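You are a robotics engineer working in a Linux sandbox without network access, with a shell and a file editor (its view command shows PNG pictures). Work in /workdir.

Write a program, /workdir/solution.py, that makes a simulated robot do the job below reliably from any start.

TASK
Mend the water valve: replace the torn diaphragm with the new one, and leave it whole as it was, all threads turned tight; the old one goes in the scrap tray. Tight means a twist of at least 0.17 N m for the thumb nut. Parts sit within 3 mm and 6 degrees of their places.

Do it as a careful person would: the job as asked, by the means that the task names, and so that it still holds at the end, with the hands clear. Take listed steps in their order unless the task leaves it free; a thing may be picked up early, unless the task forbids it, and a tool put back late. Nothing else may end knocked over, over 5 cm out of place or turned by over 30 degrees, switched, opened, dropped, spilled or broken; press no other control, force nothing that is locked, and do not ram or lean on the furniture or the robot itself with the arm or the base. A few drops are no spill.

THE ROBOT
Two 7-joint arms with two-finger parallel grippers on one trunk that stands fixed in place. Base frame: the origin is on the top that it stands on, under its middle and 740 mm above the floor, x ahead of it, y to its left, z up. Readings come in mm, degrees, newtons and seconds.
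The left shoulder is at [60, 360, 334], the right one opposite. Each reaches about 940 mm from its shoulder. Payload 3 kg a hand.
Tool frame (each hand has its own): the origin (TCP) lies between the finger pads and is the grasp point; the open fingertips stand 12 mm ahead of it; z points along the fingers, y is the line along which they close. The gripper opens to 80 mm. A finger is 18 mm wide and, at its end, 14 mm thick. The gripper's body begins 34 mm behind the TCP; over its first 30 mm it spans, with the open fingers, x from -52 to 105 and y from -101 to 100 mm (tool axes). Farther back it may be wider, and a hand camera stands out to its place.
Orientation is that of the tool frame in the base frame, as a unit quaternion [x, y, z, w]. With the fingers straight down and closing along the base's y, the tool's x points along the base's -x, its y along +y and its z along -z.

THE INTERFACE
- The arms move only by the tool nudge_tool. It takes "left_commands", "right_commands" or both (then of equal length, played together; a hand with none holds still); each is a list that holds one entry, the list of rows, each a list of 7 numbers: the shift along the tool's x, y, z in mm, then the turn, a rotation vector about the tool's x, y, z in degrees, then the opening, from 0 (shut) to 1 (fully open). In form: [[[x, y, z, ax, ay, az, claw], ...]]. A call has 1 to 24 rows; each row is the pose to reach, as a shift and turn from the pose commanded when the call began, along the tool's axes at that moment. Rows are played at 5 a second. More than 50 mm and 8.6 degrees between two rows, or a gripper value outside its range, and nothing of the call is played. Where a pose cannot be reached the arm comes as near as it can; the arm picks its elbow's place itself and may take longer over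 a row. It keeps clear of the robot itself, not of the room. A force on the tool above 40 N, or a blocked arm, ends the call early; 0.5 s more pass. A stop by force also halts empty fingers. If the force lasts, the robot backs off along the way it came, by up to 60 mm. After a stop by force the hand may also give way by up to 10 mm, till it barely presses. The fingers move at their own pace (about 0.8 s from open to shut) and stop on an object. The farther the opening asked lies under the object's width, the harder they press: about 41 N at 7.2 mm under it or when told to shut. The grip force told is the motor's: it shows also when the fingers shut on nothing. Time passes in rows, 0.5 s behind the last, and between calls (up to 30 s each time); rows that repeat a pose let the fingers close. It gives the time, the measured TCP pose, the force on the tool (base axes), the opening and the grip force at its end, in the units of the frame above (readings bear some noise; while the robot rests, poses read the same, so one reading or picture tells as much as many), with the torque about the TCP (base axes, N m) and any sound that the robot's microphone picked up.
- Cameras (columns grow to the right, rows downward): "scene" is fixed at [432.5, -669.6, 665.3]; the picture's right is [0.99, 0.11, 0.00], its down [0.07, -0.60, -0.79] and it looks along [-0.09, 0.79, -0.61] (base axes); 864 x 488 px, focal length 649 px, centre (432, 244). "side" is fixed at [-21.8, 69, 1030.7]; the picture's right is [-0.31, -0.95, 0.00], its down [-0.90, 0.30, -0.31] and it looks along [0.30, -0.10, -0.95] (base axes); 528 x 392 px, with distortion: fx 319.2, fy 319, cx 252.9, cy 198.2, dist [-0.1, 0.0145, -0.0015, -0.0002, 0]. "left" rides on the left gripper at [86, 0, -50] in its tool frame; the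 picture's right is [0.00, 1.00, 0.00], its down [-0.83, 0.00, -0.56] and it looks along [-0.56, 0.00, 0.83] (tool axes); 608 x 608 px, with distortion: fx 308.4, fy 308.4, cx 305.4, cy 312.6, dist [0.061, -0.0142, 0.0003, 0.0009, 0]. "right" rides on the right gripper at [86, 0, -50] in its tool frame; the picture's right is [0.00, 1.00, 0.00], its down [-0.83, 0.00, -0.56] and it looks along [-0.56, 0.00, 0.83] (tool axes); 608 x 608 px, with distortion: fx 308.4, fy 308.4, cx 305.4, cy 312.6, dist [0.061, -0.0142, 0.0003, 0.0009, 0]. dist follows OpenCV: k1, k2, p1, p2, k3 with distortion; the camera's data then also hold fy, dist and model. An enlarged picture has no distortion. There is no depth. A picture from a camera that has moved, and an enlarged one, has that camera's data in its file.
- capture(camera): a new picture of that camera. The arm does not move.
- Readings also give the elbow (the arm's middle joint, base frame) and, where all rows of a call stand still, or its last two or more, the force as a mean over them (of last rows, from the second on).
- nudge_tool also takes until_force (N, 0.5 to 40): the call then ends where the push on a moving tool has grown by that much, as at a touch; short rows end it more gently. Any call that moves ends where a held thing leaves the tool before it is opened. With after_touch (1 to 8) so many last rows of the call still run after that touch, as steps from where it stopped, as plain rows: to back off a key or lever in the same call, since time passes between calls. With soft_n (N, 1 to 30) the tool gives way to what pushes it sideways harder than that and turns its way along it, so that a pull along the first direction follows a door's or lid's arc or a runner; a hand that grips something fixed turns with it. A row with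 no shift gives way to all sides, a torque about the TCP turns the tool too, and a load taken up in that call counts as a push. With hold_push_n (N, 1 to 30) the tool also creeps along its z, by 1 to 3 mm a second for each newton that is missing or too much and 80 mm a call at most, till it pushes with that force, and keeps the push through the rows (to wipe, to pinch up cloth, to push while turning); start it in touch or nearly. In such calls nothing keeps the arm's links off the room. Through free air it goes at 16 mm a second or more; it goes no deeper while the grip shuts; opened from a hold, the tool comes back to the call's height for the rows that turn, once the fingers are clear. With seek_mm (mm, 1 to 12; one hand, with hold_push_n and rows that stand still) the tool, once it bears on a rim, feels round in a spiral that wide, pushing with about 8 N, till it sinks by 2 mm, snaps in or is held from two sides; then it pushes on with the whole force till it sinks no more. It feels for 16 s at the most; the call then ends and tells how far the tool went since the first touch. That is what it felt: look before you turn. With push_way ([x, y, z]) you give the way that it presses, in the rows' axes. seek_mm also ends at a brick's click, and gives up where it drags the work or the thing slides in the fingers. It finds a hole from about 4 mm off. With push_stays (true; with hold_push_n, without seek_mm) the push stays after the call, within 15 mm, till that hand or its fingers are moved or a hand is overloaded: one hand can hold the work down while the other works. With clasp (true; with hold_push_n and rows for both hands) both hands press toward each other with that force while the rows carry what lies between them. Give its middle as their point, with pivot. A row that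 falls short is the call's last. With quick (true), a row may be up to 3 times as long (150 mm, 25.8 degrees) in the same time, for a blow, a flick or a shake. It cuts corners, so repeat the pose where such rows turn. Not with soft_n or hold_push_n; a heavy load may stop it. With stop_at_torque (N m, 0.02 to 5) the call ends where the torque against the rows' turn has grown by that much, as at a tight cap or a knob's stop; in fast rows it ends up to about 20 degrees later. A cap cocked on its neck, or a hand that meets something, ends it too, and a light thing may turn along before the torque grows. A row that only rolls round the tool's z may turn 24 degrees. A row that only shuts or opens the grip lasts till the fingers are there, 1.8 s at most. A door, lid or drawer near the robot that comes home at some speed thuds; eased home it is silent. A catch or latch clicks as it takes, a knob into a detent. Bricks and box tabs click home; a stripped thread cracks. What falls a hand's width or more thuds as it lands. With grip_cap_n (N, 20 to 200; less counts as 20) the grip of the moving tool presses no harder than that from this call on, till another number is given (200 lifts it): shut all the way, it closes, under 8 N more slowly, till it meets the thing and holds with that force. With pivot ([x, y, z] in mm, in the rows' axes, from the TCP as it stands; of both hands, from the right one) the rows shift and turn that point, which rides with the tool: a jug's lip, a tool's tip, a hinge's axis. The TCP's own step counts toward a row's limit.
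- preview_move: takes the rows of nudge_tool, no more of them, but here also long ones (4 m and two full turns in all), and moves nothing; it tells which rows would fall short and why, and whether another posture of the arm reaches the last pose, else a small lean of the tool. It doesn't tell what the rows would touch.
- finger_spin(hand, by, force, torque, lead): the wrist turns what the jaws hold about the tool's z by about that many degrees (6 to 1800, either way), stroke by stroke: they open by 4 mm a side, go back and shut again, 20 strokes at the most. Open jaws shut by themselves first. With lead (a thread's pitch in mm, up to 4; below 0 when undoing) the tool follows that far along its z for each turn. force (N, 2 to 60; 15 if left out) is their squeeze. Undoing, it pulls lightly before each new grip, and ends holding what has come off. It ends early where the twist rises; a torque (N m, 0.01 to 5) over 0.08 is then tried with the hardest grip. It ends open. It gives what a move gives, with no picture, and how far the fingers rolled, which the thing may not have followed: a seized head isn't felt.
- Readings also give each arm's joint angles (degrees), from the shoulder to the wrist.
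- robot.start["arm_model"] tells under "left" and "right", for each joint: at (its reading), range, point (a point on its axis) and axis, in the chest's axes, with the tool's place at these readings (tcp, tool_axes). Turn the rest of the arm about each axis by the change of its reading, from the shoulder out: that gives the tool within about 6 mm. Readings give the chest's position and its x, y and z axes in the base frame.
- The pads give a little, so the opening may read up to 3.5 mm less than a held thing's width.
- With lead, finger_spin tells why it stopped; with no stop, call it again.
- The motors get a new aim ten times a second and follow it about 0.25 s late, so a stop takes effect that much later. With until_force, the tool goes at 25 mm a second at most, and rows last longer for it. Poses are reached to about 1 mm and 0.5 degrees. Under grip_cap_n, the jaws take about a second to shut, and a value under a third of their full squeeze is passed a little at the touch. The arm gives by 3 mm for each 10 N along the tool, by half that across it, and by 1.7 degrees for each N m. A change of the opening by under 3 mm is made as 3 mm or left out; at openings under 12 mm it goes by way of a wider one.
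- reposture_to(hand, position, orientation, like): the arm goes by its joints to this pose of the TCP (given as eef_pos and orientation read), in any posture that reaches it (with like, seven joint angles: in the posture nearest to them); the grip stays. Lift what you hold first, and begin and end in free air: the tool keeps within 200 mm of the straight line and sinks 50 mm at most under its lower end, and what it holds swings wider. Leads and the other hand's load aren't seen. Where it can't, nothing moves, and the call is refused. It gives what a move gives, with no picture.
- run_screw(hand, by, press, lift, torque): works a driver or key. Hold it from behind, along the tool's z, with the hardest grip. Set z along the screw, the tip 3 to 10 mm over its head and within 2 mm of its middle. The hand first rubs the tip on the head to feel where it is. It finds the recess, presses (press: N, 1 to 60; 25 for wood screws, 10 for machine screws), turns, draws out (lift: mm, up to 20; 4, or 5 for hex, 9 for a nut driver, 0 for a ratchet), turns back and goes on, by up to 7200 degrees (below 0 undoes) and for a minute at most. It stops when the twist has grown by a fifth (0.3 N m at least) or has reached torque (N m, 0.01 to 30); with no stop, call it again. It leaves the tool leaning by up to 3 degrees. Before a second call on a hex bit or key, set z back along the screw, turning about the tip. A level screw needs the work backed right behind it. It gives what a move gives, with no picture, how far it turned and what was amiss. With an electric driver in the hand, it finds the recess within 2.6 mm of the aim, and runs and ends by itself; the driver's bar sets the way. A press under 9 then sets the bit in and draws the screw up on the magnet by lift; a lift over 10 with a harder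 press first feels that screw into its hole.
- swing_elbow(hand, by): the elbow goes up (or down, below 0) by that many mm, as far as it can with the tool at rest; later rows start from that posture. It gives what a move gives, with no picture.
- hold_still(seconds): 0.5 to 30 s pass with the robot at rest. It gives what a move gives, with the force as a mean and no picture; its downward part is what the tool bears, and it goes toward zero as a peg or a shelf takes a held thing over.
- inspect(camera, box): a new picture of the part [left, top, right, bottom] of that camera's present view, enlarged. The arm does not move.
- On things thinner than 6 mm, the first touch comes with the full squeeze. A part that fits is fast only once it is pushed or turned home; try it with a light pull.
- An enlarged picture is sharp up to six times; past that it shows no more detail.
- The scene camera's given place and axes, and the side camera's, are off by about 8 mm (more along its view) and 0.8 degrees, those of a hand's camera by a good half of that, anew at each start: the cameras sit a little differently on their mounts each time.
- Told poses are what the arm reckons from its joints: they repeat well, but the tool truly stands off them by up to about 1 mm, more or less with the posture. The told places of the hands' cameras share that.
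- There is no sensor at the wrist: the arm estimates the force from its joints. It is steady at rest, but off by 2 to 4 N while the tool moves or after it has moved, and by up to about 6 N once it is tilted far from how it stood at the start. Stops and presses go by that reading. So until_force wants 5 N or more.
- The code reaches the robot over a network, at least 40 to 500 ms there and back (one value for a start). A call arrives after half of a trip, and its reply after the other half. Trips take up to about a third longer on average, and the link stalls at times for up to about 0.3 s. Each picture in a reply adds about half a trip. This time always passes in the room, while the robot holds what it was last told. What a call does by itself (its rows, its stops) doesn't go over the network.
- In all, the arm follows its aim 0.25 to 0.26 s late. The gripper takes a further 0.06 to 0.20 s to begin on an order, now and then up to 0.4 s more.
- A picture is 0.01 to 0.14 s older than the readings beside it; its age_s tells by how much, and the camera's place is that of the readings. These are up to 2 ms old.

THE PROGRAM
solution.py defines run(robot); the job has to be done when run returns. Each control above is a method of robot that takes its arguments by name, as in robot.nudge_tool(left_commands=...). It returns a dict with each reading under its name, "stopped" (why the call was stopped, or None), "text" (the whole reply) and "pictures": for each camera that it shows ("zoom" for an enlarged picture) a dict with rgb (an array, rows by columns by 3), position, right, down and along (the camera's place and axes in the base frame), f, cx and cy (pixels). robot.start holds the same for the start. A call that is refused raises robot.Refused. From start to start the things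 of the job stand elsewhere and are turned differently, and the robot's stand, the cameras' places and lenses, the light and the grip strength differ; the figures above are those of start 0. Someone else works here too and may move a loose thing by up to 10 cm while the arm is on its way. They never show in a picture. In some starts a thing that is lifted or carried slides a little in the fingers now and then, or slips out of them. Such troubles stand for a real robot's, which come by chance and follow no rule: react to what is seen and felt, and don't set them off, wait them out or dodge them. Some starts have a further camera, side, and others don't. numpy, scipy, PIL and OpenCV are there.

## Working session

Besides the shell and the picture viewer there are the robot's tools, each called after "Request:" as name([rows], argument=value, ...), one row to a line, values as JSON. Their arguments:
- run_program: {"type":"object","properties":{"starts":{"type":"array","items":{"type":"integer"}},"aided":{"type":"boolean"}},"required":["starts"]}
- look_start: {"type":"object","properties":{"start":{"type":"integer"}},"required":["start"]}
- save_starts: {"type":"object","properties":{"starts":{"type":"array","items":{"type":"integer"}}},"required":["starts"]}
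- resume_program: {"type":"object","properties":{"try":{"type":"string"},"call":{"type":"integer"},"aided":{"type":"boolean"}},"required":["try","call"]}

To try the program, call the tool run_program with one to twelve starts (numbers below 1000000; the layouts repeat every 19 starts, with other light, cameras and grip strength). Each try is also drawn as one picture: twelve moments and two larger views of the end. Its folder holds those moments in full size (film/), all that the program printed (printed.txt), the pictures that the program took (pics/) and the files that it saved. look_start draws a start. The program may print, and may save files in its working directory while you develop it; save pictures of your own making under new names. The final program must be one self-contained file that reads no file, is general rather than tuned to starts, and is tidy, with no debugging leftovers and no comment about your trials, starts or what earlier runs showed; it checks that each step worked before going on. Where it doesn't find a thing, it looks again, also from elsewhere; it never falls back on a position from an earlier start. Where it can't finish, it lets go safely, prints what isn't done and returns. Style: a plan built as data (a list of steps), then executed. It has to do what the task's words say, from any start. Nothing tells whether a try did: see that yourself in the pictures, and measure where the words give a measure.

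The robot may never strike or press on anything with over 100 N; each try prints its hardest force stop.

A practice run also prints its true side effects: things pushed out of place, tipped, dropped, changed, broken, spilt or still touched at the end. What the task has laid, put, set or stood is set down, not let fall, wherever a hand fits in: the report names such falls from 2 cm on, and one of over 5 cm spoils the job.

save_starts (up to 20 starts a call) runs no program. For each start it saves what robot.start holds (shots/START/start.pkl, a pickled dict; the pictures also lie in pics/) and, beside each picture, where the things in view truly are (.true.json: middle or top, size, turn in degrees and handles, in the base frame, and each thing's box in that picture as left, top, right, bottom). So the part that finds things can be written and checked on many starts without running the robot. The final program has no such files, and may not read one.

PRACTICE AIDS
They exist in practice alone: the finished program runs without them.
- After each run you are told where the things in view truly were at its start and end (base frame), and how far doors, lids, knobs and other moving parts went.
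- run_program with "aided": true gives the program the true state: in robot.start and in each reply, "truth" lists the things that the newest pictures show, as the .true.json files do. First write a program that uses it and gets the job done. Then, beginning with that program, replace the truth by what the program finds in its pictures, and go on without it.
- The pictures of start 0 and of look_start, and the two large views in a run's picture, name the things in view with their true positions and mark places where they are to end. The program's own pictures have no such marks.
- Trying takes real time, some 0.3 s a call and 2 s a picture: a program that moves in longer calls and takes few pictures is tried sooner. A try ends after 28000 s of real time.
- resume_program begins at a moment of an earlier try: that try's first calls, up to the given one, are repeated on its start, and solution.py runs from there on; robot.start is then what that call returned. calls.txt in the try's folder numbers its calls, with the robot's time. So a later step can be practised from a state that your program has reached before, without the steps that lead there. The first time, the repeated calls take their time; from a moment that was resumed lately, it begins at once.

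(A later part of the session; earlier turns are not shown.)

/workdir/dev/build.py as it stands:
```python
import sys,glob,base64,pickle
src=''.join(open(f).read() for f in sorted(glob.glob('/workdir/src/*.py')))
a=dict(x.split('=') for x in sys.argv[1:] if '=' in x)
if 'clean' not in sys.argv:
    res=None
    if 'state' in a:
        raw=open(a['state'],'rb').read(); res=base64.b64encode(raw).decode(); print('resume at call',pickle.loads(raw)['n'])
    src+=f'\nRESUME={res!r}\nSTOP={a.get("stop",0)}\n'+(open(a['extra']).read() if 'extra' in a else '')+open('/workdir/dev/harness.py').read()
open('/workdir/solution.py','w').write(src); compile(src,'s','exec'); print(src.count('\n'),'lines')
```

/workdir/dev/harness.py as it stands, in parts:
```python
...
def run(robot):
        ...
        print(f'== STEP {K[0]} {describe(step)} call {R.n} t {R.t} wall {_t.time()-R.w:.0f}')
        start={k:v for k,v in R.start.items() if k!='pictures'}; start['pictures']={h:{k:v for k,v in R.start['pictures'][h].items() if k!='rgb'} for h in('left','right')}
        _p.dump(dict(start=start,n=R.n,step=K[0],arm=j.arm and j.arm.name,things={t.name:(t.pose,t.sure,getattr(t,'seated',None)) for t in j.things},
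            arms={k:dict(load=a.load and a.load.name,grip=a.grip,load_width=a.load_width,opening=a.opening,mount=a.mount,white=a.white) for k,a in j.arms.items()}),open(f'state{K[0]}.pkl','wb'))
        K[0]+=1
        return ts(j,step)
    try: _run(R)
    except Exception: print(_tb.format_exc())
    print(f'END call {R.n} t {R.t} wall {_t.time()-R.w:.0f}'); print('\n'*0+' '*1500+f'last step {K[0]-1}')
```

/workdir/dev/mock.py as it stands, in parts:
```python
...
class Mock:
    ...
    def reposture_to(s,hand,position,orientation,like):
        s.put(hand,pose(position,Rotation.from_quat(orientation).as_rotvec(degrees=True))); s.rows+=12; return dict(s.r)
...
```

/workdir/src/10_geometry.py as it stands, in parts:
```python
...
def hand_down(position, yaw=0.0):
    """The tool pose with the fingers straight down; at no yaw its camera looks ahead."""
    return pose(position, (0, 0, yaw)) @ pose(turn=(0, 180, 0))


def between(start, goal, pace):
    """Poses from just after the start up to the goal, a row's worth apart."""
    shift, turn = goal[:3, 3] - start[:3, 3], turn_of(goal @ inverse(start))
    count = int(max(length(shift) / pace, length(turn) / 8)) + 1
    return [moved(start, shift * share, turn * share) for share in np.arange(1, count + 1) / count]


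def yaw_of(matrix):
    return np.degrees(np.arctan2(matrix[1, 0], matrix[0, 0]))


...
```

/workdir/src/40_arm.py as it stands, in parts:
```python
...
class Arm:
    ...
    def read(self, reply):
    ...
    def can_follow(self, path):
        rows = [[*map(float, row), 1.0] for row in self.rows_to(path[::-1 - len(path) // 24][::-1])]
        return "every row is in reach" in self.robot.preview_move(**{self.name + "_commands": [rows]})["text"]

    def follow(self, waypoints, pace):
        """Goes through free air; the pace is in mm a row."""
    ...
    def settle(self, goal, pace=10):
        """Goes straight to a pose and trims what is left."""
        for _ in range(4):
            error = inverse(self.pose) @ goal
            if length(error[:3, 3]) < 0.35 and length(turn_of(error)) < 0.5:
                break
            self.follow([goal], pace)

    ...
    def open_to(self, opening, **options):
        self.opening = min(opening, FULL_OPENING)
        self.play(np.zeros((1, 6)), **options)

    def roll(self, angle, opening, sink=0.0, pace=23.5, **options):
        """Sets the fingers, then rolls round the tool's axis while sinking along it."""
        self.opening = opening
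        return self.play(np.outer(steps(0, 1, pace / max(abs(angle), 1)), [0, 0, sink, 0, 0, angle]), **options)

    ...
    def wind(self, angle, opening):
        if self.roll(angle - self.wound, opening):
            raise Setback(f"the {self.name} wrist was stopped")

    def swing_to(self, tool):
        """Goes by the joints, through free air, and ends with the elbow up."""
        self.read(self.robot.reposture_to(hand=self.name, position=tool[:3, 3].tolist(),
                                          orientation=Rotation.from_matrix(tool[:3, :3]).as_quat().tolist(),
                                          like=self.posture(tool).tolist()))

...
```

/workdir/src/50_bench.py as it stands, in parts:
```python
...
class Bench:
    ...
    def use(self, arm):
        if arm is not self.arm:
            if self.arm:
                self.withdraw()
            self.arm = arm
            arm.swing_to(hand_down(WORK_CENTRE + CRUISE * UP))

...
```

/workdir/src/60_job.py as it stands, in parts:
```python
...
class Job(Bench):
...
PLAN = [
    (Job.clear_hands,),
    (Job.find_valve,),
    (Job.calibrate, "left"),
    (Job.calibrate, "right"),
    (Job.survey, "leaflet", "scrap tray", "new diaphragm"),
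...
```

View /workdir/runs/010_start5/film.png

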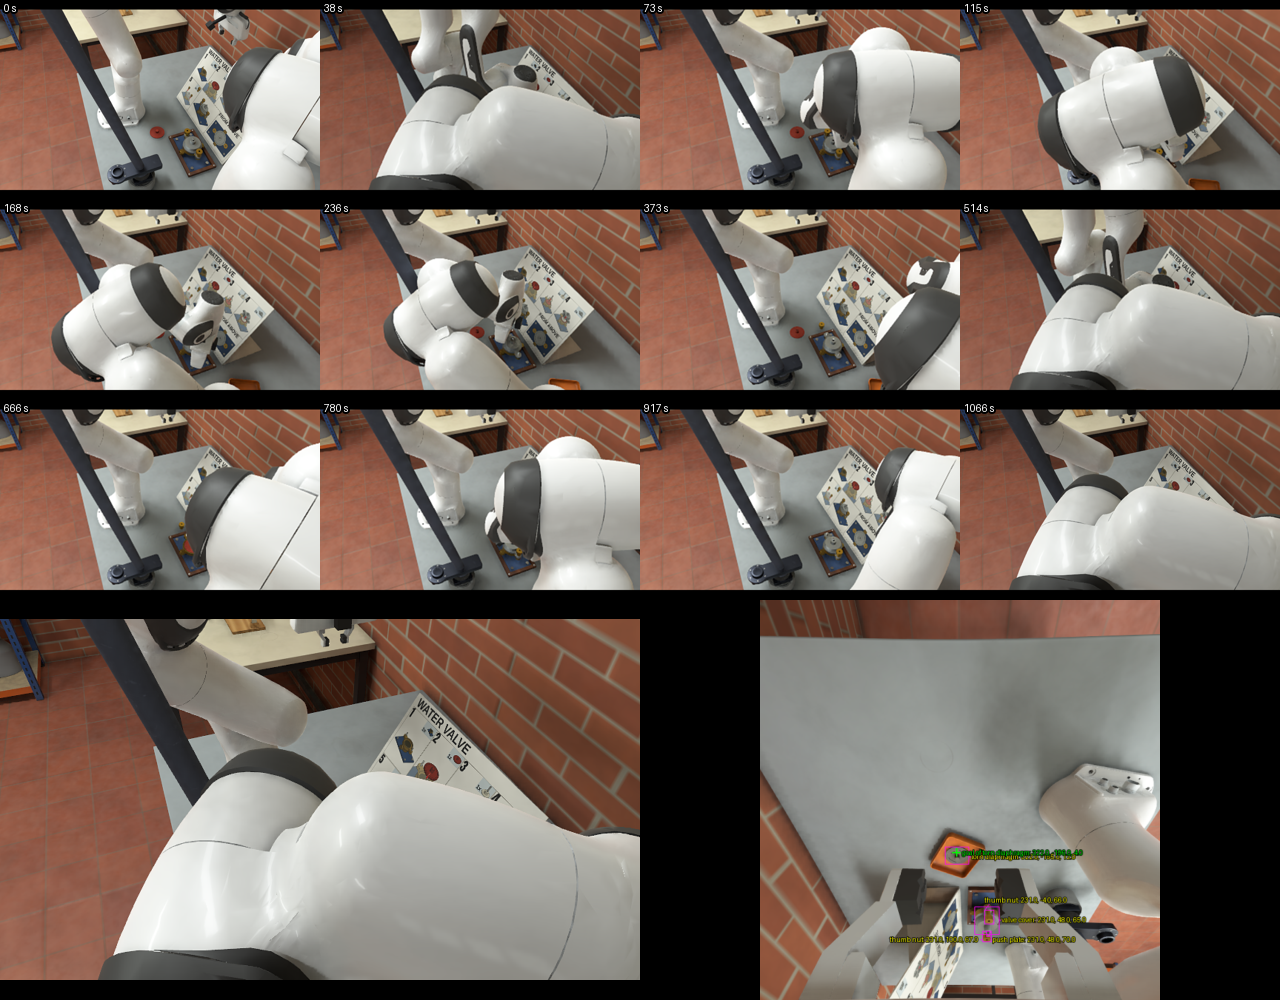

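```bash
cd /workdir && for s in 5 4; do dev/lg 010_start$s ' repos ' 400 | sed -E 's/nudge //; s/ g [0-9.]+ F [^]]*\]//' | cut -c1-170; done;  dev/lg 010_start5 '#(4[0-9]|5[0-3]|7[6-9]|8[0-9]) ' 400 | sed -E 's/nudge //; s/ g [0-9.]+ F [^]]*\]//' | cut -c1-190
```

```text
 #2 t5.1 repos l n1 [0] {'hand': 'left'} -> [309.9, 530.3, 345.3] yaw -90.0 lean 0.3 w 79.9 Tz 0.12 q [-33, -47, -1, 157, -1, 70, -123] 
 #4 t11.0 repos r n1 [0] {'hand': 'right'} -> [309.8, -530.6, 345.3] yaw 90.2 lean 0.4 w 79.9 Tz 0.01 q [-33, -47, -1, 158, -1, 69, -123] 
 #5 t16.4 repos l n1 [0] {'hand': 'left'} -> [280.1, 0.2, 344.8] yaw 0.1 lean 0.3 w 79.9 Tz 0.13 q [58, -22, 0, 140, 0, 62, 59] 
 #25 t62.2 repos l n1 [0] {'hand': 'left'} -> [310.3, 529.9, 344.7] yaw -89.8 lean 0.1 w 79.9 Tz 0.09 q [-33, -47, -1, 157, -1, 69, -123] 
 #26 t67.6 repos r n1 [0] {'hand': 'right'} -> [280.0, 0.5, 345.0] yaw 0.1 lean 0.3 w 79.9 Tz -0.04 q [58, -22, 1, 140, 0, 62, 58] 
 #294 t503.8 repos r n1 [0] {'hand': 'right'} -> [309.9, -529.6, 345.0] yaw 90.0 lean 0.3 w 31.8 Tz 0.06 q [-33, -47, -1, 157, 0, 70, -124] 
 #295 t509.1 repos l n1 [0] {'hand': 'left'} -> [279.7, 0.1, 344.9] yaw -0.2 lean 0.2 w 79.9 Tz -0.03 q [58, -22, 0, 140, 0, 62, 58] 
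 #318 t552.5 repos l n1 [0] {'hand': 'left'} -> [309.7, 529.9, 345.2] yaw -89.8 lean 0.1 w 21.5 Tz 0.01 q [-33, -47, -1, 157, -1, 70, -123] 
 #319 t557.8 repos r n1 [0] {'hand': 'right'} -> [279.7, 0.1, 344.7] yaw -0.0 lean 0.3 w 31.8 Tz -0.06 q [58, -22, 1, 140, 0, 62, 58] 
 #501 t790.4 repos r n1 [0] {'hand': 'right'} -> [310.1, -529.8, 345.0] yaw 90.2 lean 0.2 w 34.0 Tz -0.06 q [-33, -47, -1, 158, -1, 69, -123] 
 #502 t795.8 repos l n1 [0] {'hand': 'left'} -> [280.4, -0.4, 345.5] yaw -0.1 lean 0.3 w 21.5 Tz -0.12 q [58, -22, 0, 140, 0, 63, 58] 
 #539 t899.3 repos l n1 [0] {'hand': 'left'} -> [310.3, 530.3, 344.7] yaw -89.7 lean 0.3 w 33.7 Tz -0.07 q [-33, -47, -1, 158, -1, 69, -123] 
 #540 t904.6 repos r n1 [0] {'hand': 'right'} -> [279.7, 0.6, 344.4] yaw -0.0 lean 0.1 w 34.0 Tz -0.09 q [58, -22, 1, 140, 0, 62, 58] 
 #612 t1061.3 repos r n1 [0] {'hand': 'right'} -> [310.0, -530.5, 345.5] yaw 90.1 lean 0.2 w 33.7 Tz 0.06 q [-33, -47, -1, 158, -1, 69, -124] 
 #614 t1063.5 repos l n1 [0] {'hand': 'left'} -> [310.3, 530.4, 344.7] yaw -89.7 lean 0.3 w 33.7 Tz -0.02 q [-33, -47, -1, 158, -1, 69, -123] 
 #616 t1065.8 repos r n1 [0] {'hand': 'right'} -> [310.1, -530.3, 345.5] yaw 90.1 lean 0.2 w 33.7 Tz 0.06 q [-33, -47, -1, 158, -1, 69, -123] 
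 #2 t4.7 repos l n1 [0] {'hand': 'left'} -> [310.0, 529.7, 345.5] yaw -89.8 lean 0.2 w 79.9 Tz -0.12 q [-33, -47, -1, 157, -1, 69, -123] 
 #4 t10.4 repos r n1 [0] {'hand': 'right'} -> [310.1, -530.2, 344.5] yaw 90.0 lean 0.3 w 79.9 Tz 0.04 q [-33, -47, -1, 158, -1, 69, -124] 
 #5 t15.7 repos l n1 [0] {'hand': 'left'} -> [279.6, -0.0, 344.8] yaw -0.0 lean 0.0 w 79.9 Tz 0.02 q [59, -22, -1, 140, 0, 62, 59] 
 #25 t57.6 repos l n1 [0] {'hand': 'left'} -> [310.3, 529.9, 345.1] yaw -90.0 lean 0.1 w 79.9 Tz 0.03 q [-33, -47, -1, 157, -1, 69, -123] 
 #26 t62.9 repos r n1 [0] {'hand': 'right'} -> [280.1, -0.2, 345.4] yaw 0.1 lean 0.1 w 79.9 Tz 0.08 q [59, -22, -1, 140, 0, 62, 59] 
 #177 t394.5 repos r n1 [0] {'hand': 'right'} -> [310.0, -530.1, 345.1] yaw 90.0 lean 0.1 w 32.0 Tz 0.12 q [-33, -47, -1, 157, -1, 70, -124] 
 #178 t399.7 repos l n1 [0] {'hand': 'left'} -> [280.0, -0.2, 344.9] yaw -0.1 lean 0.1 w 79.9 Tz -0.13 q [59, -22, 0, 140, 0, 62, 59] 
 #200 t437.7 repos l n1 [0] {'hand': 'left'} -> [310.1, 530.2, 344.6] yaw -89.8 lean 0.0 w 21.2 Tz -0.21 q [-33, -47, -1, 158, -1, 69, -123] 
 #201 t442.9 repos r n1 [0] {'hand': 'right'} -> [280.1, 0.1, 344.7] yaw -0.0 lean 0.1 w 32.0 Tz 0.14 q [59, -22, 0, 140, 0, 62, 59] 
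 #422 t821.2 repos r n1 [0] {'hand': 'right'} -> [309.9, -530.1, 344.9] yaw 89.8 lean 0.1 w 33.5 Tz 0.06 q [-33, -47, -1, 158, -1, 69, -124] 
 #424 t823.2 repos l n1 [0] {'hand': 'left'} -> [310.3, 530.0, 344.6] yaw -89.8 lean 0.0 w 21.2 Tz -0.19 q [-32, -47, -2, 158, -1, 69, -123] 
 #426 t825.2 repos r n1 [0] {'hand': 'right'} -> [309.9, -530.1, 344.8] yaw 89.8 lean 0.1 w 33.5 Tz 0.05 q [-33, -47, -1, 158, -1, 69, -124] 
 #41 t93.2 r n24 [-6.8, 17.6, -214.5, -2.8, 3.9, 126.5, 1.0] -> [243.6, 35.1, 344.3] yaw 118.1 lean 3.9 w 79.9 Tz 0.02 q [24, -26, 39, 137, 13, 64, -64]
 #42 t97.7 r n18 [19.8, 37.4, -0.8, -4.7, -0.0, 118.1, 1.0] -> [219.4, 0.0, 344.8] yaw -0.1 lean 0.2 w 79.9 Tz -0.05 q [7, -46, 51, 142, 35, 74, 36]
 #45 t101.8 r n11 [-0.6, 0.0, -0.2, -0.1, 0.1, 29.9, 1.0] -> [220.3, 0.1, 344.9] yaw -29.9 lean 0.1 w 79.9 Tz -0.03 q [1, -51, 54, 142, 40, 78, 62]
 see#46 leaflet: [405.37 162.34 0.12] [ -0.12 -0.04 -88.32] moved [-272.72 162.34 0.12] sup 0.98 view 0.60 merit 0.98 (1.5s)
 see#46 scrap tray: [ 322.07 -194.01 0.04] [-0.08 -0.05 62.29] moved [ -86.73 -194.01 0.04] sup 0.83 view 1.00 merit 0.83 (3.5s)
 see#46 new diaphragm: [134.4 193.48 -0. ] [-0. -0. -0.] moved [-195.32 193.48 -0. ] sup 0.82 view 0.62 merit 0.82 (0.5s)
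 #48 t113.3 r n17 [-10.8, 1.5, 223.8, -1.0, 0.1, -30.1, 1.0] -> [230.2, -3.3, 121.8] yaw 0.1 lean 1.1 w 79.9 Tz 0.07 q [-22, -22, 95, 155, 46, 31, 31]
 see#49 valve body*: [229.96 49.57 46.49] [ 0.99 -0.04 0.13] moved [ 0.09 0.11 -0.01] sup 0.87 view 0.91 merit 0.87 (0.4s)
 see#50 first nut: [229.91 -2.43 51.6 ] [1.29 0.27 0.14] moved [-0.17 0.09 0.02] sup 0.82 view 1.00 merit 0.82 (0.2s)
 #51 t116.7 r n1 [0.0, 0.0, 0.0, 0.0, 0.0, 0.0, 0.4] -> [230.1, -3.0, 121.5] yaw 0.1 lean 1.1 w 35.5 Tz 0.09 q [-22, -22, 95, 155, 47, 31, 31]
 #52 t118.0 r n2 [-0.1, -1.0, 10.4, -0.3, 0.5, -0.0, 0.4] -> [230.0, -4.1, 111.1] yaw 0.1 lean 1.2 w 35.5 Tz -0.13 q [-27, -21, 100, 154, 48, 29, 30]
 #53 t121.5 r n13 [-0.2, 0.4, 30.0, -0.1, 0.0, -0.0, 0.4] {'until_force': 10} -> [229.9, -3.0, 81.4] yaw 0.1 lean 1.2 w 35.5 Tz -0.01 q [-41, -24, 116, 153, 56, 26, 24]
 #76 t195.4 r n1 [0.0, 0.0, 0.0, 0.0, 0.0, 0.0, 0.0] -> [230.0, -3.2, 87.7] yaw -139.7 lean 1.6 w 22.6 Tz 0.04 q [-70, -9, 139, 156, 25, 17, -174]
 #77 t196.9 r n3 [0.0, -0.1, -5.0, -0.0, -0.0, -0.0, 0.0] {'until_force': 8} -> [230.3, -2.9, 92.8] yaw -139.7 lean 1.6 w 22.6 Tz -0.03 q [-69, -8, 137, 157, 22, 17, -172]
 see#78 valve body*: [229.89 50.27 46.43] [ 0.07 -0.03 0.33] moved [-0.07 0.7 -0.05] sup 0.85 view 0.78 merit 0.85 (0.4s)
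 see#79 first nut: [229.2 -2.51 61.56] [1.82 0.26 0.14] moved [-1.01 -0.38 4.85] sup 0.55 view 0.84 merit 0.55 (0.2s)
 #81 t205.8 r n24 [120.5, -139.0, -37.0, 5.6, -2.7, 1.4, 0.0] -> [232.7, 179.0, 134.4] yaw -141.0 lean 7.5 w 22.6 Tz 0.02 q [-66, -27, 137, 123, 40, 41, -176]
 #82 t208.4 r n7 [14.1, 17.6, 89.2, -7.2, 1.7, -1.6, 0.0] -> [245.2, 181.4, 43.3] yaw -139.6 lean 0.4 w 22.6 Tz 0.03 q [-74, -39, 147, 119, 38, 34, -175]
 #83 t211.0 r n9 [-0.6, 0.4, 20.1, -0.1, -0.1, -0.1, 0.0] {'until_force': 6} -> [244.9, 180.5, 30.2] yaw -139.1 lean 0.3 w 22.6 Tz 0.02 q [-75, -40, 148, 118, 40, 32, -176] stopped in row 8 
 #84 t212.3 r n1 [0.0, 0.0, 0.0, 0.0, 0.0, 0.0, 0.4] -> [244.9, 180.5, 30.1] yaw -139.1 lean 0.3 w 33.7 Tz 0.02 q [-75, -40, 148, 118, 40, 32, -176]
 #85 t213.8 r n3 [0.0, -0.0, -40.0, -0.0, -0.0, -0.0, 0.4] -> [244.5, 180.4, 70.7] yaw -139.0 lean 0.3 w 33.7 Tz -0.22 q [-72, -36, 144, 120, 36, 36, -174]
 see#86 first nut: [244.78 180.13 -0.61] [ 0.02 -0.13 0.65] moved [0.74 0.23 0.44] sup 0.78 view 1.00 merit 0.78 (0.3s)
 #88 t221.2 r n24 [-62.8, 49.4, -50.9, 0.3, 0.3, 40.6, 0.4] -> [229.8, 102.3, 121.7] yaw 179.9 lean 0.0 w 33.7 Tz -0.07 q [-50, -24, 123, 137, 36, 35, -136]
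 see#89 valve body*: [230. 50.52 46.32] [-0.93 0.02 0.3 ] moved [ 0.11 0.26 -0.11] sup 0.83 view 0.97 merit 0.83 (0.4s)
```

View /workdir/runs/010_start5/film/05_236s.png

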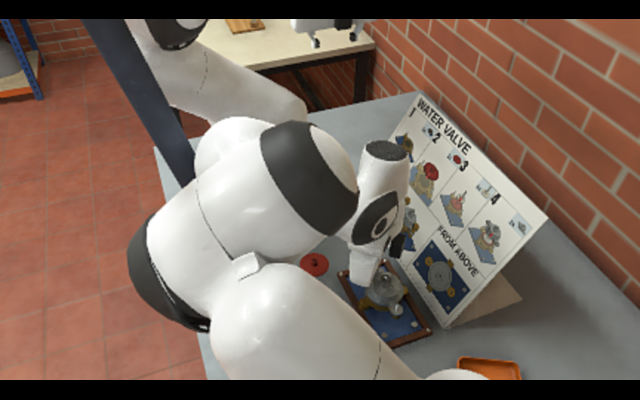

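```bash
cd /workdir && sed -i "s/' '\*1500/' '*3200/" dev/harness.py && cat > dev/x1.py <<'E'
def exp(j):
    a=j.arms['right']; j.use(a); r=a.robot
    def sw(by):
        o=r.swing_elbow(hand='right',by=by); a.read(o); print('   elbow',o['right_elbow'])
    def go(T,like):
        a.read(r.reposture_to(hand='right',position=T[:3,3].tolist(),orientation=Rotation.from_matrix(T[:3,:3]).as_quat().tolist(),like=like))
    a.wind(-130,80); a.wind(130,80); a.wind(0,80); sw(100); sw(100)
    a.follow([hand_down((230,102,200),-60)],40); sw(100)
    go(hand_down((230,102,200),-127),[-80,-19,153,138,18,27,-170])
    a.follow([hand_down((230,102,130),-127)],30)
    for x,y in ((140,100),(140,50),(150,160),(230,200),(330,0)):
        print(x,y,a.can_follow(between(a.pose,hand_down((x,y,130),-127),20)+[hand_down((x,y,40),-127)]))
    sw(100); sw(20)
    for x,y in ((140,100),(140,50),(150,160),(230,200),(330,0)):
        print(x,y,a.can_follow(between(a.pose,hand_down((x,y,130),-127),20)+[hand_down((x,y,40),-127)]))
    a.follow([hand_down((230,102,200),-127)],30)
    a.swing_to(a.pose)
    a.follow([hand_down((230,102,130),-127)],30)
    for x,y in ((140,100),(140,50),(150,160),(230,200),(330,0)):
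        print(x,y,a.can_follow(between(a.pose,hand_down((x,y,130),-127),20)+[hand_down((x,y,40),-127)]))
    a.wind(130,80); sw(100); a.wind(-130,80); sw(100); sw(100); a.wind(130,80); a.wind(-130,80); a.swing_to(a.pose)
PLAN[:]=[(Job.clear_hands,),(exp,)]
E
python dev/build.py extra=dev/x1.py
```

```text
1365 lines
```

Request:
run_program(starts=[5], aided=true)

```text
start 5: the program ran to its end; ended at 79 s after 42 calls; force stops 0; side effects: none; picture: runs/011_start5/film.png
truly, at the start (base frame, mm): new diaphragm middle [135.0, 194.0, 8.0], turned -103.0 degrees; push plate middle [230.0, 49.0, 70.0], turned -90.0 degrees; valve cover middle [230.0, 49.0, 65.0], turned -90.0 degrees; thumb nut middle [230.0, 101.0, 67.0], turned -90.0 degrees; thumb nut middle [230.0, -3.0, 66.0], turned -90.0 degrees; cal scrap top [321.0, -196.0, 4.0], turned -117.0 degrees; leaflet middle [406.0, 162.0, 133.0], turned -89.0 degrees; scrap tray middle [321.0, -196.0, 11.0], turned -117.0 degrees; water valve body middle [230.0, 50.0, 35.0], turned -90.0 degrees
truly, at the end (base frame, mm): new diaphragm middle [135.0, 194.0, 8.0], turned -103.0 degrees; push plate middle [230.0, 49.0, 70.0], turned -90.0 degrees; valve cover middle [230.0, 49.0, 65.0], turned -90.0 degrees; thumb nut middle [230.0, 101.0, 67.0], turned -90.0 degrees; thumb nut middle [230.0, -3.0, 66.0], turned -90.0 degrees; cal scrap top [321.0, -196.0, 4.0], turned -117.0 degrees; water valve body middle [230.0, 50.0, 35.0], turned -90.0 degrees; leaflet middle [406.0, 162.0, 133.0], turned -89.0 degrees; scrap tray middle [321.0, -196.0, 11.0], turned -117.0 degrees
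                                                                                                                                                                                                                                                                                                                                                                                                                                                                                                                                                                                                                                                                                                                                                                                                                                                                                                                                                                                                                                                                                                                                                                                                                                                                                                                                                                                                                                                                                                                                                                                                                                                                                                                                                                                                                                                                                                                                                                                                                                                                                                                                                                                                                                                                                                                                                                                                                                                                                                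                                                                                        last step 1
```

```bash
cd /workdir && dev/lg 011_start5 . 400 | sed -E 's/nudge //; s/ g [0-9.]+ F [^]]*\]//' | cut -c1-230
```

```text
== STEP 0 clear hands call 0 t 0 wall 0
 #1 t1.0 l n1 [0.0, 0.0, -6.9, 0.0, 0.0, 0.0, 1.0] -> [492.5, 315.1, 345.1] yaw -0.0 lean 0.0 w 79.9 Tz -0.14 q [4, -20, 2, 138, 1, 62, 5]
 #2 t5.1 repos l n1 [0] {'hand': 'left'} -> [310.1, 529.7, 345.0] yaw -90.2 lean 0.2 w 79.9 Tz 0.12 q [-33, -47, -1, 158, -1, 69, -124] 
 #3 t6.4 r n2 [0.0, 0.0, -66.8, 0.0, 0.0, 0.0, 1.0] -> [539.6, -120.1, 345.3] yaw -0.0 lean 0.1 w 79.9 Tz -0.06 q [22, -2, 5, 120, 0, 63, 26]
 #4 t11.0 repos r n1 [0] {'hand': 'right'} -> [310.0, -530.6, 345.2] yaw 89.8 lean 0.4 w 79.9 Tz -0.05 q [-33, -47, -1, 158, -1, 69, -123] 
== STEP 1 exp call 4 t 11.0 wall 10
 #5 t16.4 repos r n1 [0] {'hand': 'right'} -> [280.4, 0.2, 345.0] yaw 0.1 lean 0.0 w 79.9 Tz 0.05 q [58, -22, 1, 140, 0, 62, 58] 
 #6 t19.5 r n11 [0.0, 0.0, 0.0, 0.0, 0.0, -233.1, 1.0] -> [279.6, 0.1, 344.7] yaw -126.7 lean 0.1 w 79.9 Tz -0.03 q [97, -28, -35, 140, -17, 64, -161]
 #7 t22.8 r n12 [0.0, 0.0, 0.0, 0.0, 0.0, 245.6, 1.0] -> [280.0, -0.0, 344.8] yaw -12.9 lean 0.2 w 79.9 Tz -0.06 q [55, -22, 3, 140, 1, 62, 70]
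 #8 t24.9 r n6 [0.0, 0.0, 0.0, 0.0, 0.0, -115.5, 1.0] -> [279.9, 0.1, 344.5] yaw 103.4 lean 0.1 w 79.9 Tz -0.06 q [73, -23, -13, 140, -6, 62, -40]
 #9 t26.1 swing r n1 [0] {'hand': 'right', 'by': 100} -> [279.9, 0.1, 344.5] yaw 102.8 lean 0.1 w 79.9 Tz -0.07 q [73, -23, -13, 140, -6, 62, -40] right hand out of reach, approached as far as the arm can: row 1
 elbow [63.0, -412.9, 656.0]
 #10 t27.2 swing r n1 [0] {'hand': 'right', 'by': 100} -> [279.9, 0.1, 344.5] yaw 102.8 lean 0.1 w 79.9 Tz -0.07 q [73, -23, -13, 140, -6, 62, -40] right hand out of reach, approached as far as the arm can: row 1
 elbow [63.0, -412.9, 656.0]
 #11 t33.8 r n21 [-110.2, 26.0, 144.7, 0.1, -0.1, 162.8, 1.0] -> [229.9, 101.6, 200.1] yaw -60.3 lean 0.4 w 79.9 Tz 0.0 q [-24, -47, 91, 133, 56, 62, 92]
 #12 t35.7 swing r n1 [0] {'hand': 'right', 'by': 100} -> [229.9, 101.7, 200.3] yaw -59.9 lean 0.3 w 79.9 Tz -0.07 q [-28, -15, 98, 137, 22, 43, 114] 
 elbow [15.2, -244.2, 636.2]
 #13 t43.3 repos r n1 [0] {'hand': 'right'} -> [229.8, 101.9, 200.4] yaw -127.0 lean 0.0 w 79.9 Tz -0.07 q [-67, -3, 137, 138, 3, 40, -165] 
 #14 t45.0 r n3 [0.2, 0.1, 70.4, -0.0, -0.0, -0.0, 1.0] -> [230.7, 101.7, 129.2] yaw -127.0 lean 0.0 w 79.9 Tz -0.02 q [-69, -15, 141, 139, 18, 31, -176]
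140 100 True
 #16 preview right hand would fall short: row 7 (row 7: the arm would meet the robot's body; short by 34.0 mm and 0.0 degrees; another posture of the arm reaches the last pose)
140 50 False
150 160 True
230 200 True
330 0 True
 #20 t48.1 swing r n1 [0] {'hand': 'right', 'by': 100} -> [230.6, 101.7, 129.3] yaw -127.0 lean 0.0 w 79.9 Tz -0.02 q [-69, -15, 141, 139, 18, 31, -176] right hand out of reach, approached as far as the arm can: row 1
 elbow [58.9, -209.0, 624.1]
 #21 t49.3 swing r n1 [0] {'hand': 'right', 'by': 20} -> [230.6, 101.7, 129.3] yaw -127.0 lean 0.0 w 79.9 Tz -0.01 q [-69, -15, 141, 139, 18, 31, -176] 
 elbow [58.9, -209.0, 624.1]
140 100 True
 #23 preview right hand would fall short: row 7 (row 7: the arm would meet the robot's body; short by 34.0 mm and 0.0 degrees; another posture of the arm reaches the last pose)
140 50 False
150 160 True
230 200 True
330 0 True
 #27 t52.7 r n3 [-0.1, -0.7, -70.7, -0.0, -0.0, -0.0, 1.0] -> [229.5, 101.6, 199.9] yaw -127.0 lean 0.1 w 79.9 Tz -0.09 q [-63, -3, 133, 138, 3, 40, -165]
 #28 t57.6 repos r n1 [0] {'hand': 'right'} -> [229.8, 101.9, 200.0] yaw -127.0 lean 0.1 w 79.9 Tz 0.0 q [65, 2, 5, 138, 0, 40, -163] 
 #29 t59.1 r n3 [0.3, 0.2, 70.0, -0.1, 0.1, -0.0, 1.0] -> [230.2, 102.1, 129.8] yaw -127.1 lean 0.1 w 79.9 Tz 0.01 q [64, 11, 5, 139, -2, 30, -162]
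140 100 True
140 50 True
150 160 True
230 200 True
330 0 True
 #35 t64.3 r n12 [0.0, 0.0, 0.0, 0.0, 0.0, 246.8, 1.0] -> [230.1, 102.1, 129.9] yaw -14.4 lean 0.2 w 79.9 Tz -0.12 q [100, 13, -29, 139, 12, 31, 76]
 #36 t65.5 swing r n1 [0] {'hand': 'right', 'by': 100} -> [230.2, 102.1, 130.1] yaw -13.8 lean 0.3 w 79.9 Tz -0.1 q [100, 13, -29, 139, 11, 31, 76] right hand out of reach, approached as far as the arm can: row 1
 elbow [76.1, -216.0, 627.0]
 #37 t68.8 r n12 [0.0, 0.0, 0.0, 0.0, 0.0, -250.5, 1.0] -> [230.0, 102.1, 129.7] yaw -122.8 lean 0.1 w 79.9 Tz -0.07 q [65, 11, 5, 139, -2, 30, -166]
 #38 t70.0 swing r n1 [0] {'hand': 'right', 'by': 100} -> [230.4, 101.9, 129.7] yaw -123.3 lean 0.1 w 79.9 Tz -0.12 q [65, 11, 5, 139, -2, 30, -165] right hand out of reach, approached as far as the arm can: row 1
 elbow [114.0, -229.0, 628.0]
 #39 t71.2 swing r n1 [0] {'hand': 'right', 'by': 100} -> [230.4, 101.9, 129.7] yaw -123.3 lean 0.1 w 79.9 Tz -0.11 q [65, 11, 5, 139, -2, 30, -165] right hand out of reach, approached as far as the arm can: row 1
 elbow [114.0, -229.0, 628.0]
 #40 t74.5 r n12 [0.0, 0.0, 0.0, 0.0, 0.0, 250.4, 1.0] -> [230.1, 102.0, 129.5] yaw -14.3 lean 0.1 w 79.9 Tz 0.06 q [99, 13, -28, 139, 12, 30, 76]
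 #41 t77.8 r n12 [0.0, 0.0, 0.0, 0.0, 0.0, -250.7, 1.0] -> [230.4, 101.9, 129.9] yaw -122.6 lean 0.5 w 79.9 Tz -0.01 q [65, 11, 4, 139, -2, 30, -166]
 #42 t79.0 repos r n1 [0] {'hand': 'right'} -> [230.2, 102.1, 130.0] yaw -122.6 lean 0.3 w 79.9 Tz 0.03 q [70, 11, 0, 139, 0, 30, -167] 
The valve is mended.
END call 42 t 79.0 wall 67
```

```bash
cd /workdir && ls runs | tr '\n' ' '; for d in runs/00[3-8]*; do echo $d $(wc -l < $d/printed.txt); done; grep -n "def " runs/008*/solution.py | head -20
```

```text
002_start4 003_start2 004_start2 005_start2 006_start2 007_start2 008_start2 008_start5 009_start1 009_start12 009_start13 009_start17 009_start4 009_start6 010_start10 010_start17 010_start2 010_start4 010_start5 010_start6 011_start5 runs/003_start2 30
runs/004_start2 50
runs/005_start2 282
runs/006_start2 120
runs/007_start2 25
runs/008_start2 62
runs/008_start5 74
runs/008_start2/solution.py:29:def pose(position=(0, 0, 0), turn=(0, 0, 0)):
runs/008_start2/solution.py:36:def inverse(matrix):
runs/008_start2/solution.py:40:def apply(matrix, points):
runs/008_start2/solution.py:44:def turn_of(matrix):
runs/008_start2/solution.py:48:def moved(matrix, shift=(0, 0, 0), turn=(0, 0, 0)):
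runs/008_start2/solution.py:55:def raised(matrix, height):
runs/008_start2/solution.py:59:def hand_down(position, yaw=0.0):
runs/008_start2/solution.py:64:def between(start, goal, pace):
runs/008_start2/solution.py:71:def yaw_of(matrix):
runs/008_start2/solution.py:75:def tilt_of(matrix):
runs/008_start2/solution.py:79:def unit(vector):
runs/008_start2/solution.py:83:def length(vector):
runs/008_start2/solution.py:87:def grid(*axes):
runs/008_start2/solution.py:91:def span(half, step):
runs/008_start2/solution.py:96:def steps(low, high, spacing):
runs/008_start2/solution.py:102:def slab(origin, way, low, high):
runs/008_start2/solution.py:109:def circle(x, y, z, radius, spacing):
runs/008_start2/solution.py:115:def line(start, end, spacing):
runs/008_start2/solution.py:130:    def distance(self, points):
runs/008_start2/solution.py:136:    def entry(self, eye, ways, shrink):
```

```bash
cd /workdir && dev/lg 004_start2 . 170 | head -50; dev/lg 007_start2 . 150 | head -5; dev/lg 006_start2 . 150 | head -12
```

```text
go t 0.8 [568.2 -97.3 349.9] yaw -0.2 w 79.9 g 0.2 F [-1.2, -1.0, 0.3] T [0.09, 0.02, 0.01] q [22.5, 3.4, 5.0, 111.7, -0.3, 64.8, 27.8] None []
go t 4.0 [280.4 49.6 350.6] yaw 90.1 w 79.9 g 0.0 F [0.4, -0.1, 0.0] T [0.17, 0.09, 0.02] q [42.4, -15.8, 18.1, 132.3, 5.7, 62.9, -32.9] None []
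go t 7.2 [279.7 50.1 134.4] yaw -0.1 w 79.9 g 0.0 F [-1.1, 0.4, 1.2] T [0.0, -0.13, 0.13] q [36.3, 7.6, 24.7, 144.2, -6.7, 29.1, 66.8] None []
go t 9.7 [279.9 50.2 135.8] yaw 60.1 w 79.9 g 0.0 F [-0.1, -2.3, 0.2] T [0.4, 0.01, 0.03] q [30.1, 7.8, 30.7, 144.2, -8.1, 29.1, 7.5] None []
go t 12.1 [280.4 49.7 134.9] yaw 120.2 w 79.9 g 0.1 F [-0.7, -1.5, 1.0] T [0.18, -0.02, 0.08] q [23.3, 8.6, 37.1, 144.2, -10.6, 29.3, -50.9] None []
go t 14.5 [280.4 50. 134.8] yaw -179.9 w 79.9 g 0.0 F [-1.0, -0.3, 1.1] T [-0.05, -0.13, 0.15] q [15.3, 9.9, 44.7, 143.8, -14.0, 30.1, -108.3] None []
go t 17.0 [280.1 50.1 134.9] yaw -120.3 w 79.9 g 0.2 F [-0.9, -0.3, -0.7] T [-0.01, 0.0, -0.02] q [7.4, 11.5, 52.1, 143.7, -17.7, 30.3, -165.3] None []
go t 19.4 [279.7 50.2 220.6] yaw 179.8 w 79.9 g 0.0 F [0.2, -2.3, -0.5] T [0.29, 0.07, 0.01] q [7.7, -7.8, 54.4, 142.0, 8.9, 42.8, -124.4] None []
go t 22.7 [279.3 49.2 219.8] yaw 90.0 w 79.9 g 0.0 F [-0.6, -1.3, -0.9] T [0.15, 0.0, -0.08] q [-3.6, -10.7, 65.8, 141.9, 14.4, 43.6, -38.8] None []
go t 24.1 [280.3 -2.1 119.3] yaw 90.3 w 0.0 g 29.8 F [-1.0, -0.8, 0.9] T [0.16, 0.01, 0.11] q [-7.2, 8.2, 62.4, 152.3, -18.0, 24.8, -18.9] None []
grip t 25.2 [280.8 -2.1 119.7] yaw 90.2 w 0.0 g 29.3 F [-1.2, -0.9, 1.2] T [0.15, -0.02, 0.1] q [-7.3, 8.1, 62.5, 152.2, -17.8, 24.9, -19.1] None []
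grip t 26.8 [280.8 -2.1 119.6] yaw 90.2 w 36.0 g 0.1 F [-1.2, -0.8, 1.2] T [0.16, -0.02, 0.1] q [-7.3, 8.1, 62.4, 152.2, -17.8, 24.9, -19.1] None []
go t 27.7 [279.5 -3.3 109.9] yaw 90.2 w 36.0 g 0.1 F [-0.6, -2.5, 0.2] T [0.35, 0.02, 0.03] q [-4.6, 10.8, 58.7, 151.9, -22.4, 24.4, -15.9] None []
go t 28.9 [280.5 -2.2 81.6] yaw 89.8 w 36.0 g 0.0 F [-0.6, 0.1, -0.2] T [-0.08, 0.01, 0.15] q [4.8, 16.8, 47.0, 150.2, -35.3, 21.8, -5.9] None []
spin t 81.6 [278.7 -3.9 86.8] yaw -89.3 w 36.8 g 0.1 F [0.7, -0.6, -0.9] T [0.07, 0.19, -0.03] q [-20.3, 33.1, 69.0, 147.8, -62.4, 35.4, -168.7] None []
['fingers rolled: -720.0', 'strokes: 5']
 new diaphragm [233.0, 245.0, 8.0] [65.0, 65.0, 16.0] -116.0 0 [0.0, 17.0]
 push plate [280.0, 48.0, 70.0] [48.0, 48.0, 47.0] -90.0 1 [46.0, 93.0]
 valve cover [280.0, 48.0, 65.0] [128.0, 76.0, 37.0] -90.0 1 [45.0, 85.0]
 thumb nut [280.0, 100.0, 67.0] [24.0, 24.0, 28.0] -90.0 1 [53.0, 82.0]
 thumb nut [280.0, -4.0, 68.0] [24.0, 24.0, 28.0] -105.0 1 [53.0, 82.0]
 water valve body [280.0, 49.0, 35.0] [170.0, 104.0, 66.0] -90.0 1 [0.0, 69.0]
 scrap tray [239.0, -185.0, 11.0] [130.0, 110.0, 22.0] -77.0 0 [0.0, 22.0]
spin t 142.0 [278.2 -3.4 92.4] yaw -88.2 w 36.5 g 0.1 F [-0.1, -0.3, -1.5] T [0.14, 0.06, -0.03] q [-19.9, 29.9, 69.1, 148.5, -58.9, 33.4, -171.8] None []
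['fingers rolled: -720.0', 'strokes: 5']
 new diaphragm [233.0, 245.0, 8.0] [65.0, 65.0, 16.0] -116.0 0 [0.0, 17.0]
 push plate [279.0, 48.0, 70.0] [48.0, 48.0, 47.0] -90.0 1 [46.0, 93.0]
 valve cover [279.0, 48.0, 65.0] [128.0, 76.0, 37.0] -90.0 1 [45.0, 85.0]
 thumb nut [279.0, 100.0, 67.0] [24.0, 24.0, 28.0] -90.0 1 [53.0, 82.0]
 thumb nut [279.0, -4.0, 70.0] [24.0, 24.0, 28.0] -104.0 1 [55.0, 84.0]
 water valve body [279.0, 49.0, 35.0] [170.0, 104.0, 66.0] -90.0 1 [0.0, 69.0]
 scrap tray [239.0, -185.0, 11.0] [130.0, 110.0, 22.0] -77.0 0 [0.0, 22.0]
spin t 215.9 [278.1 -3.2 95.4] yaw -151.6 w 35.6 g 0.0 F [-1.6, -1.7, -0.1] T [0.24, -0.24, 0.02] q [-9.4, 18.2, 60.5, 150.8, -42.6, 24.6, -119.0] None []
['fingers rolled: -710.0', 'strokes: 6']
 new diaphragm [233.0, 245.0, 8.0] [65.0, 65.0, 16.0] -116.0 0 [0.0, 17.0]
 push plate [280.0, 48.0, 70.0] [48.0, 48.0, 47.0] -90.0 1 [46.0, 93.0]
 valve cover [280.0, 48.0, 65.0] [128.0, 76.0, 37.0] -90.0 1 [45.0, 85.0]
 thumb nut [280.0, 100.0, 67.0] [24.0, 24.0, 28.0] -90.0 1 [53.0, 82.0]
 thumb nut [279.0, -4.0, 71.0] [24.0, 24.0, 28.0] -119.0 1 [57.0, 86.0]
 water valve body [280.0, 49.0, 35.0] [170.0, 104.0, 66.0] -90.0 1 [0.0, 69.0]
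 scrap tray [239.0, -185.0, 11.0] [130.0, 110.0, 22.0] -77.0 0 [0.0, 22.0]
spin t 267.9 [278.3 -3.9 100.6] yaw -40.0 w 22.5 g 41.2 F [0.4, -1.6, -1.3] T [0.4, 0.13, 0.09] q [-33.0, 66.5, 82.6, 146.6, -84.6, 66.4, -208.7] it has come off its thre
['fingers rolled: -390.0', 'strokes: 7', 'stopped: it has come off its thread and is still held']
 new diaphragm [233.0, 245.0, 8.0] [65.0, 65.0, 16.0] -116.0 0 [0.0, 17.0]
 push plate [280.0, 49.0, 70.0] [48.0, 48.0, 47.0] -90.0 0 [46.0, 93.0]
 valve cover [280.0, 49.0, 65.0] [128.0, 76.0, 37.0] -90.0 0 [46.0, 84.0]
 thumb nut [280.0, 101.0, 67.0] [24.0, 24.0, 28.0] -90.0 0 [53.0, 81.0]
 thumb nut [279.0, -4.0, 76.0] [24.0, 24.0, 28.0] -68.0 2 [62.0, 91.0]
 water valve body [280.0, 49.0, 35.0] [170.0, 104.0, 66.0] -90.0 0 [1.0, 68.0]
 scrap tray [239.0, -185.0, 11.0] [130.0, 110.0, 22.0] -77.0 0 [0.0, 22.0]
go t 0.8 [568.2 -97.3 350. ] yaw -0.2 w 79.9 g 0.2 F [-1.3, -0.9, 0.4] T [0.08, 0.01, 0.02] q [22.5, 3.4, 5.0, 111.7, -0.3, 64.9, 27.8] None []
go t 1.9 [574.7 290.4 350.7] yaw 0.1 w 79.9 g 0.0 F [-0.4, 0.9, -0.8] T [0.02, -0.06, -0.11] q [4.8, -5.6, 2.8, 122.4, 0.4, 63.2, 7.5] None []
go t 4.5 [ 330.8 -100.1 331. ] yaw -0.2 w 79.9 g 0.0 F [0.8, -0.8, 0.0] T [0.16, 0.18, -0.07] q [30.0, -31.4, 12.9, 148.9, 7.5, 61.9, 37.7] None []
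go t 7.5 [330.5 329.8 328.8] yaw -90.2 w 79.9 g 0.0 F [0.9, -0.5, 0.6] T [0.09, 0.17, -0.12] q [17.2, -54.2, -9.8, 163.2, -8.3, 70.9, -76.0] None []
go t 9.7 [330.5 150.2 400.8] yaw -89.6 w 79.9 g 0.0 F [0.2, 0.6, 2.1] T [0.29, 0.16, -0.19] q [45.6, -58.3, -24.9, 166.1, 37.8, 47.5, -84.0] None []
go t 103.6 [278.7 -3.3 103.5] yaw -69.1 w 23.2 g 40.4 F [0.3, -1.9, -1.3] T [0.35, 0.09, -0.1] q [-22.9, 29.1, 72.9, 148.6, -54.0, 34.9, -194.7] None 
roll t 105.3 [278.9 -3.2 104. ] yaw -168.6 w 23.2 g 40.2 F [-0.3, -1.0, -0.4] T [0.23, 0.03, -0.01] q [-8.2, 14.4, 60.9, 151.3, -30.9, 24.8, -110.8] N
go t 106.2 [279. -3.4 98.9] yaw -169.2 w 23.2 g 40.2 F [-0.5, -0.3, -0.2] T [0.12, 0.06, 0.11] q [-6.1, 15.4, 58.4, 151.0, -33.0, 24.4, -108.8] None [
go t 107.0 [280.4 -3.2 98.5] yaw -168.7 w 23.2 g 40.2 F [-0.4, 0.3, -0.6] T [0.02, 0.02, 0.05] q [-6.1, 15.6, 58.2, 150.8, -33.3, 24.5, -109.2] None [
go t 107.8 [279.1 -2.9 99.1] yaw -168.4 w 23.2 g 40.0 F [-0.1, -0.8, -0.7] T [0.21, 0.12, 0.09] q [-6.0, 15.3, 58.3, 151.1, -33.5, 24.2, -109.1] None 
go t 108.8 [279.1 -2.8 99.2] yaw -168.4 w 23.2 g 40.1 F [-0.1, -0.9, -0.8] T [0.21, 0.12, 0.09] q [-6.0, 15.3, 58.3, 151.1, -33.5, 24.2, -109.1] None 
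go t 110.7 [279.2 -3.2 90.2] yaw -168.4 w 23.2 g 40.1 F [-0.9, -0.8, 0.2] T [0.18, 0.06, 0.03] q [-3.1, 17.0, 54.6, 150.6, -37.0, 23.5, -106.7] stoppe
["right joints allow a turn about the tool's z of: [250.0, -120.0]", "stopped in row 6 (right hand): the force on the tool changed by as much as was a
 new diaphragm [233.0, 245.0, 8.0] [65.0, 65.0, 16.0] -116.0 0 [0.0, 17.0]
 valve cover [280.0, 49.0, 65.0] [128.0, 76.0, 37.0] -90.0 0 [46.0, 84.0]
 thumb nut [280.0, 101.0, 67.0] [24.0, 24.0, 28.0] -90.0 0 [53.0, 81.0]
 thumb nut [280.0, -3.0, 79.0] [24.0, 24.0, 28.0] -77.0 1 [65.0, 93.0]
```

```bash
cd /workdir && cat > dev/x1.py <<'E'
def exp(j):
    a=j.arms['right']; j.use(a); r=a.robot
    def nut(): return min([t for t in r.truth if 'nut' in t['name']],key=lambda t:t['middle'][1])
    r.capture(camera='right'); print(nut())
    def p(tag):
        n=nut(); print('>>',tag,'yaw %.1f'%yaw_of(a.pose),'twist %.2f'%a.twist,'w',a.width,'nut',n['middle'][2],[v for k,v in n.items() if 'turn' in k])
    P=np.array(nut()['middle']); a.follow([hand_down(P+(0,0,60),90)],40); a.open_to(35); a.settle(hand_down(P+(0,0,15.5),90)); r.capture(camera='right'); p('start')
    def loosen():
        a.wind(60,35); a.open_to(0,grip_cap_n=200); p('grip')
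        for k in range(6): a.roll(-5,0); p('undo')
        a.roll(-100,0); p('undo'); a.open_to(35); p('open')
    loosen()
    a.wind(-129,35); a.open_to(0,grip_cap_n=20); p('cap'); a.roll(258,0); p('rolled'); a.open_to(35); p('open')
    for rep in range(2):
        a.wind(-40+17*rep,35); p('wound'); a.open_to(0,grip_cap_n=200); p('grip')
        for k in range(7): a.roll(4,0); p('step')
        a.open_to(35); p('open')
    loosen()
    a.wind(-129,35); a.open_to(0,grip_cap_n=20); p('cap'); a.roll(258,0); p('rolled'); a.open_to(35,grip_cap_n=200); p('open')
    for tq in (.2,.3,.4):
        o=r.finger_spin(hand='right',by=90,force=40,torque=tq,lead=1); a.read(o); p('spin %.1f '%tq+str(o['stopped']))
    loosen()
PLAN[:]=[(Job.clear_hands,),(exp,)]
E
python dev/build.py extra=dev/x1.py
```

```text
1366 lines
```

Request:
run_program(starts=[2,4], aided=true)

```text
start 2: the program ran to its end; ended at 16 s after 6 calls; force stops 0; side effects: none; picture: runs/012_start2/film.png
truly, at the start (base frame, mm): new diaphragm middle [233.0, 245.0, 8.0], turned -116.0 degrees; valve cover middle [280.0, 49.0, 65.0], turned -90.0 degrees; thumb nut middle [280.0, 101.0, 67.0], turned -90.0 degrees; thumb nut middle [280.0, -3.0, 66.0], turned -90.0 degrees; cal scrap top [239.0, -185.0, 4.0], turned -77.0 degrees; leaflet middle [592.0, -71.0, 133.0], turned -81.0 degrees; water valve body middle [280.0, 50.0, 35.0], turned -90.0 degrees
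truly, at the end (base frame, mm): new diaphragm middle [233.0, 245.0, 8.0], turned -116.0 degrees; push plate middle [280.0, 49.0, 70.0], turned -90.0 degrees; valve cover middle [280.0, 49.0, 65.0], turned -90.0 degrees; thumb nut middle [280.0, 101.0, 67.0], turned -90.0 degrees; thumb nut middle [280.0, -3.0, 66.0], turned -90.0 degrees; cal scrap top [239.0, -185.0, 4.0], turned -77.0 degrees; water valve body middle [280.0, 50.0, 35.0], turned -90.0 degrees; scrap tray middle [239.0, -185.0, 11.0], turned -77.0 degrees; leaflet middle [592.0, -71.0, 133.0], turned -81.0 degrees
                                                                                                                                                                                                                                                                                                                                                                                                                                                                                                                                                                                                                                                                                                                                                                                                                                                                                                                                                                                                                                                                                                                                                                                                                                                                                                                                                                                                                                                                                                                                                                                                                                                                                                                                                                                                                                                                                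                                                                                                                                                                                                                                                                                                                                                                                                                                                                                                                                                                                                                                                                                                        last step 1

start 4: the program ran to its end; ended at 16 s after 6 calls; force stops 0; side effects: none; picture: runs/012_start4/film.png
truly, at the start (base frame, mm): new diaphragm middle [289.0, 294.0, 8.0], turned -56.0 degrees; push plate middle [280.0, 99.0, 70.0], turned -90.0 degrees; valve cover middle [280.0, 99.0, 65.0], turned -90.0 degrees; thumb nut middle [280.0, 151.0, 67.0], turned -90.0 degrees; thumb nut middle [280.0, 47.0, 66.0], turned -90.0 degrees; cal scrap top [168.0, -157.0, 4.0], turned -89.0 degrees; leaflet middle [507.0, 222.0, 133.0], turned -93.0 degrees; water valve body middle [280.0, 100.0, 35.0], turned -90.0 degrees
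truly, at the end (base frame, mm): new diaphragm middle [289.0, 294.0, 8.0], turned -56.0 degrees; push plate middle [280.0, 99.0, 70.0], turned -90.0 degrees; valve cover middle [280.0, 99.0, 65.0], turned -90.0 degrees; thumb nut middle [280.0, 151.0, 67.0], turned -90.0 degrees; thumb nut middle [280.0, 47.0, 66.0], turned -90.0 degrees; cal scrap top [168.0, -157.0, 4.0], turned -89.0 degrees; water valve body middle [280.0, 100.0, 35.0], turned -90.0 degrees; scrap tray middle [168.0, -157.0, 11.0], turned -89.0 degrees; leaflet middle [507.0, 222.0, 133.0], turned -93.0 degrees
                                                                                                                                                                                                                                                                                                                                                                                                                                                                                                                                                                                                                                                                                                                                                                                                                                                                                                                                                                                                                                                                                                                                                                                                                                                                                                                                                                                                                                                                                                                                                                                                                                                                                                                                                                                                                                                                                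                                                                                                                                                                                                                                                                                                                                                                                                                                                                                                                                                                                                                                                                                                        last step 1
```

```bash
cd /workdir && paste <(dev/lg 012_start2 '^>>|Error|heard' 100 | sed 's/>> //;s/twist //;s/yaw //;s/nut//') <(dev/lg 012_start4 '^>>|Error|heard' 100| sed 's/>> //;s/twist //;s/yaw //;s/nut//')
```

```text
KeyError: 'middle'	KeyError: 'middle'
```

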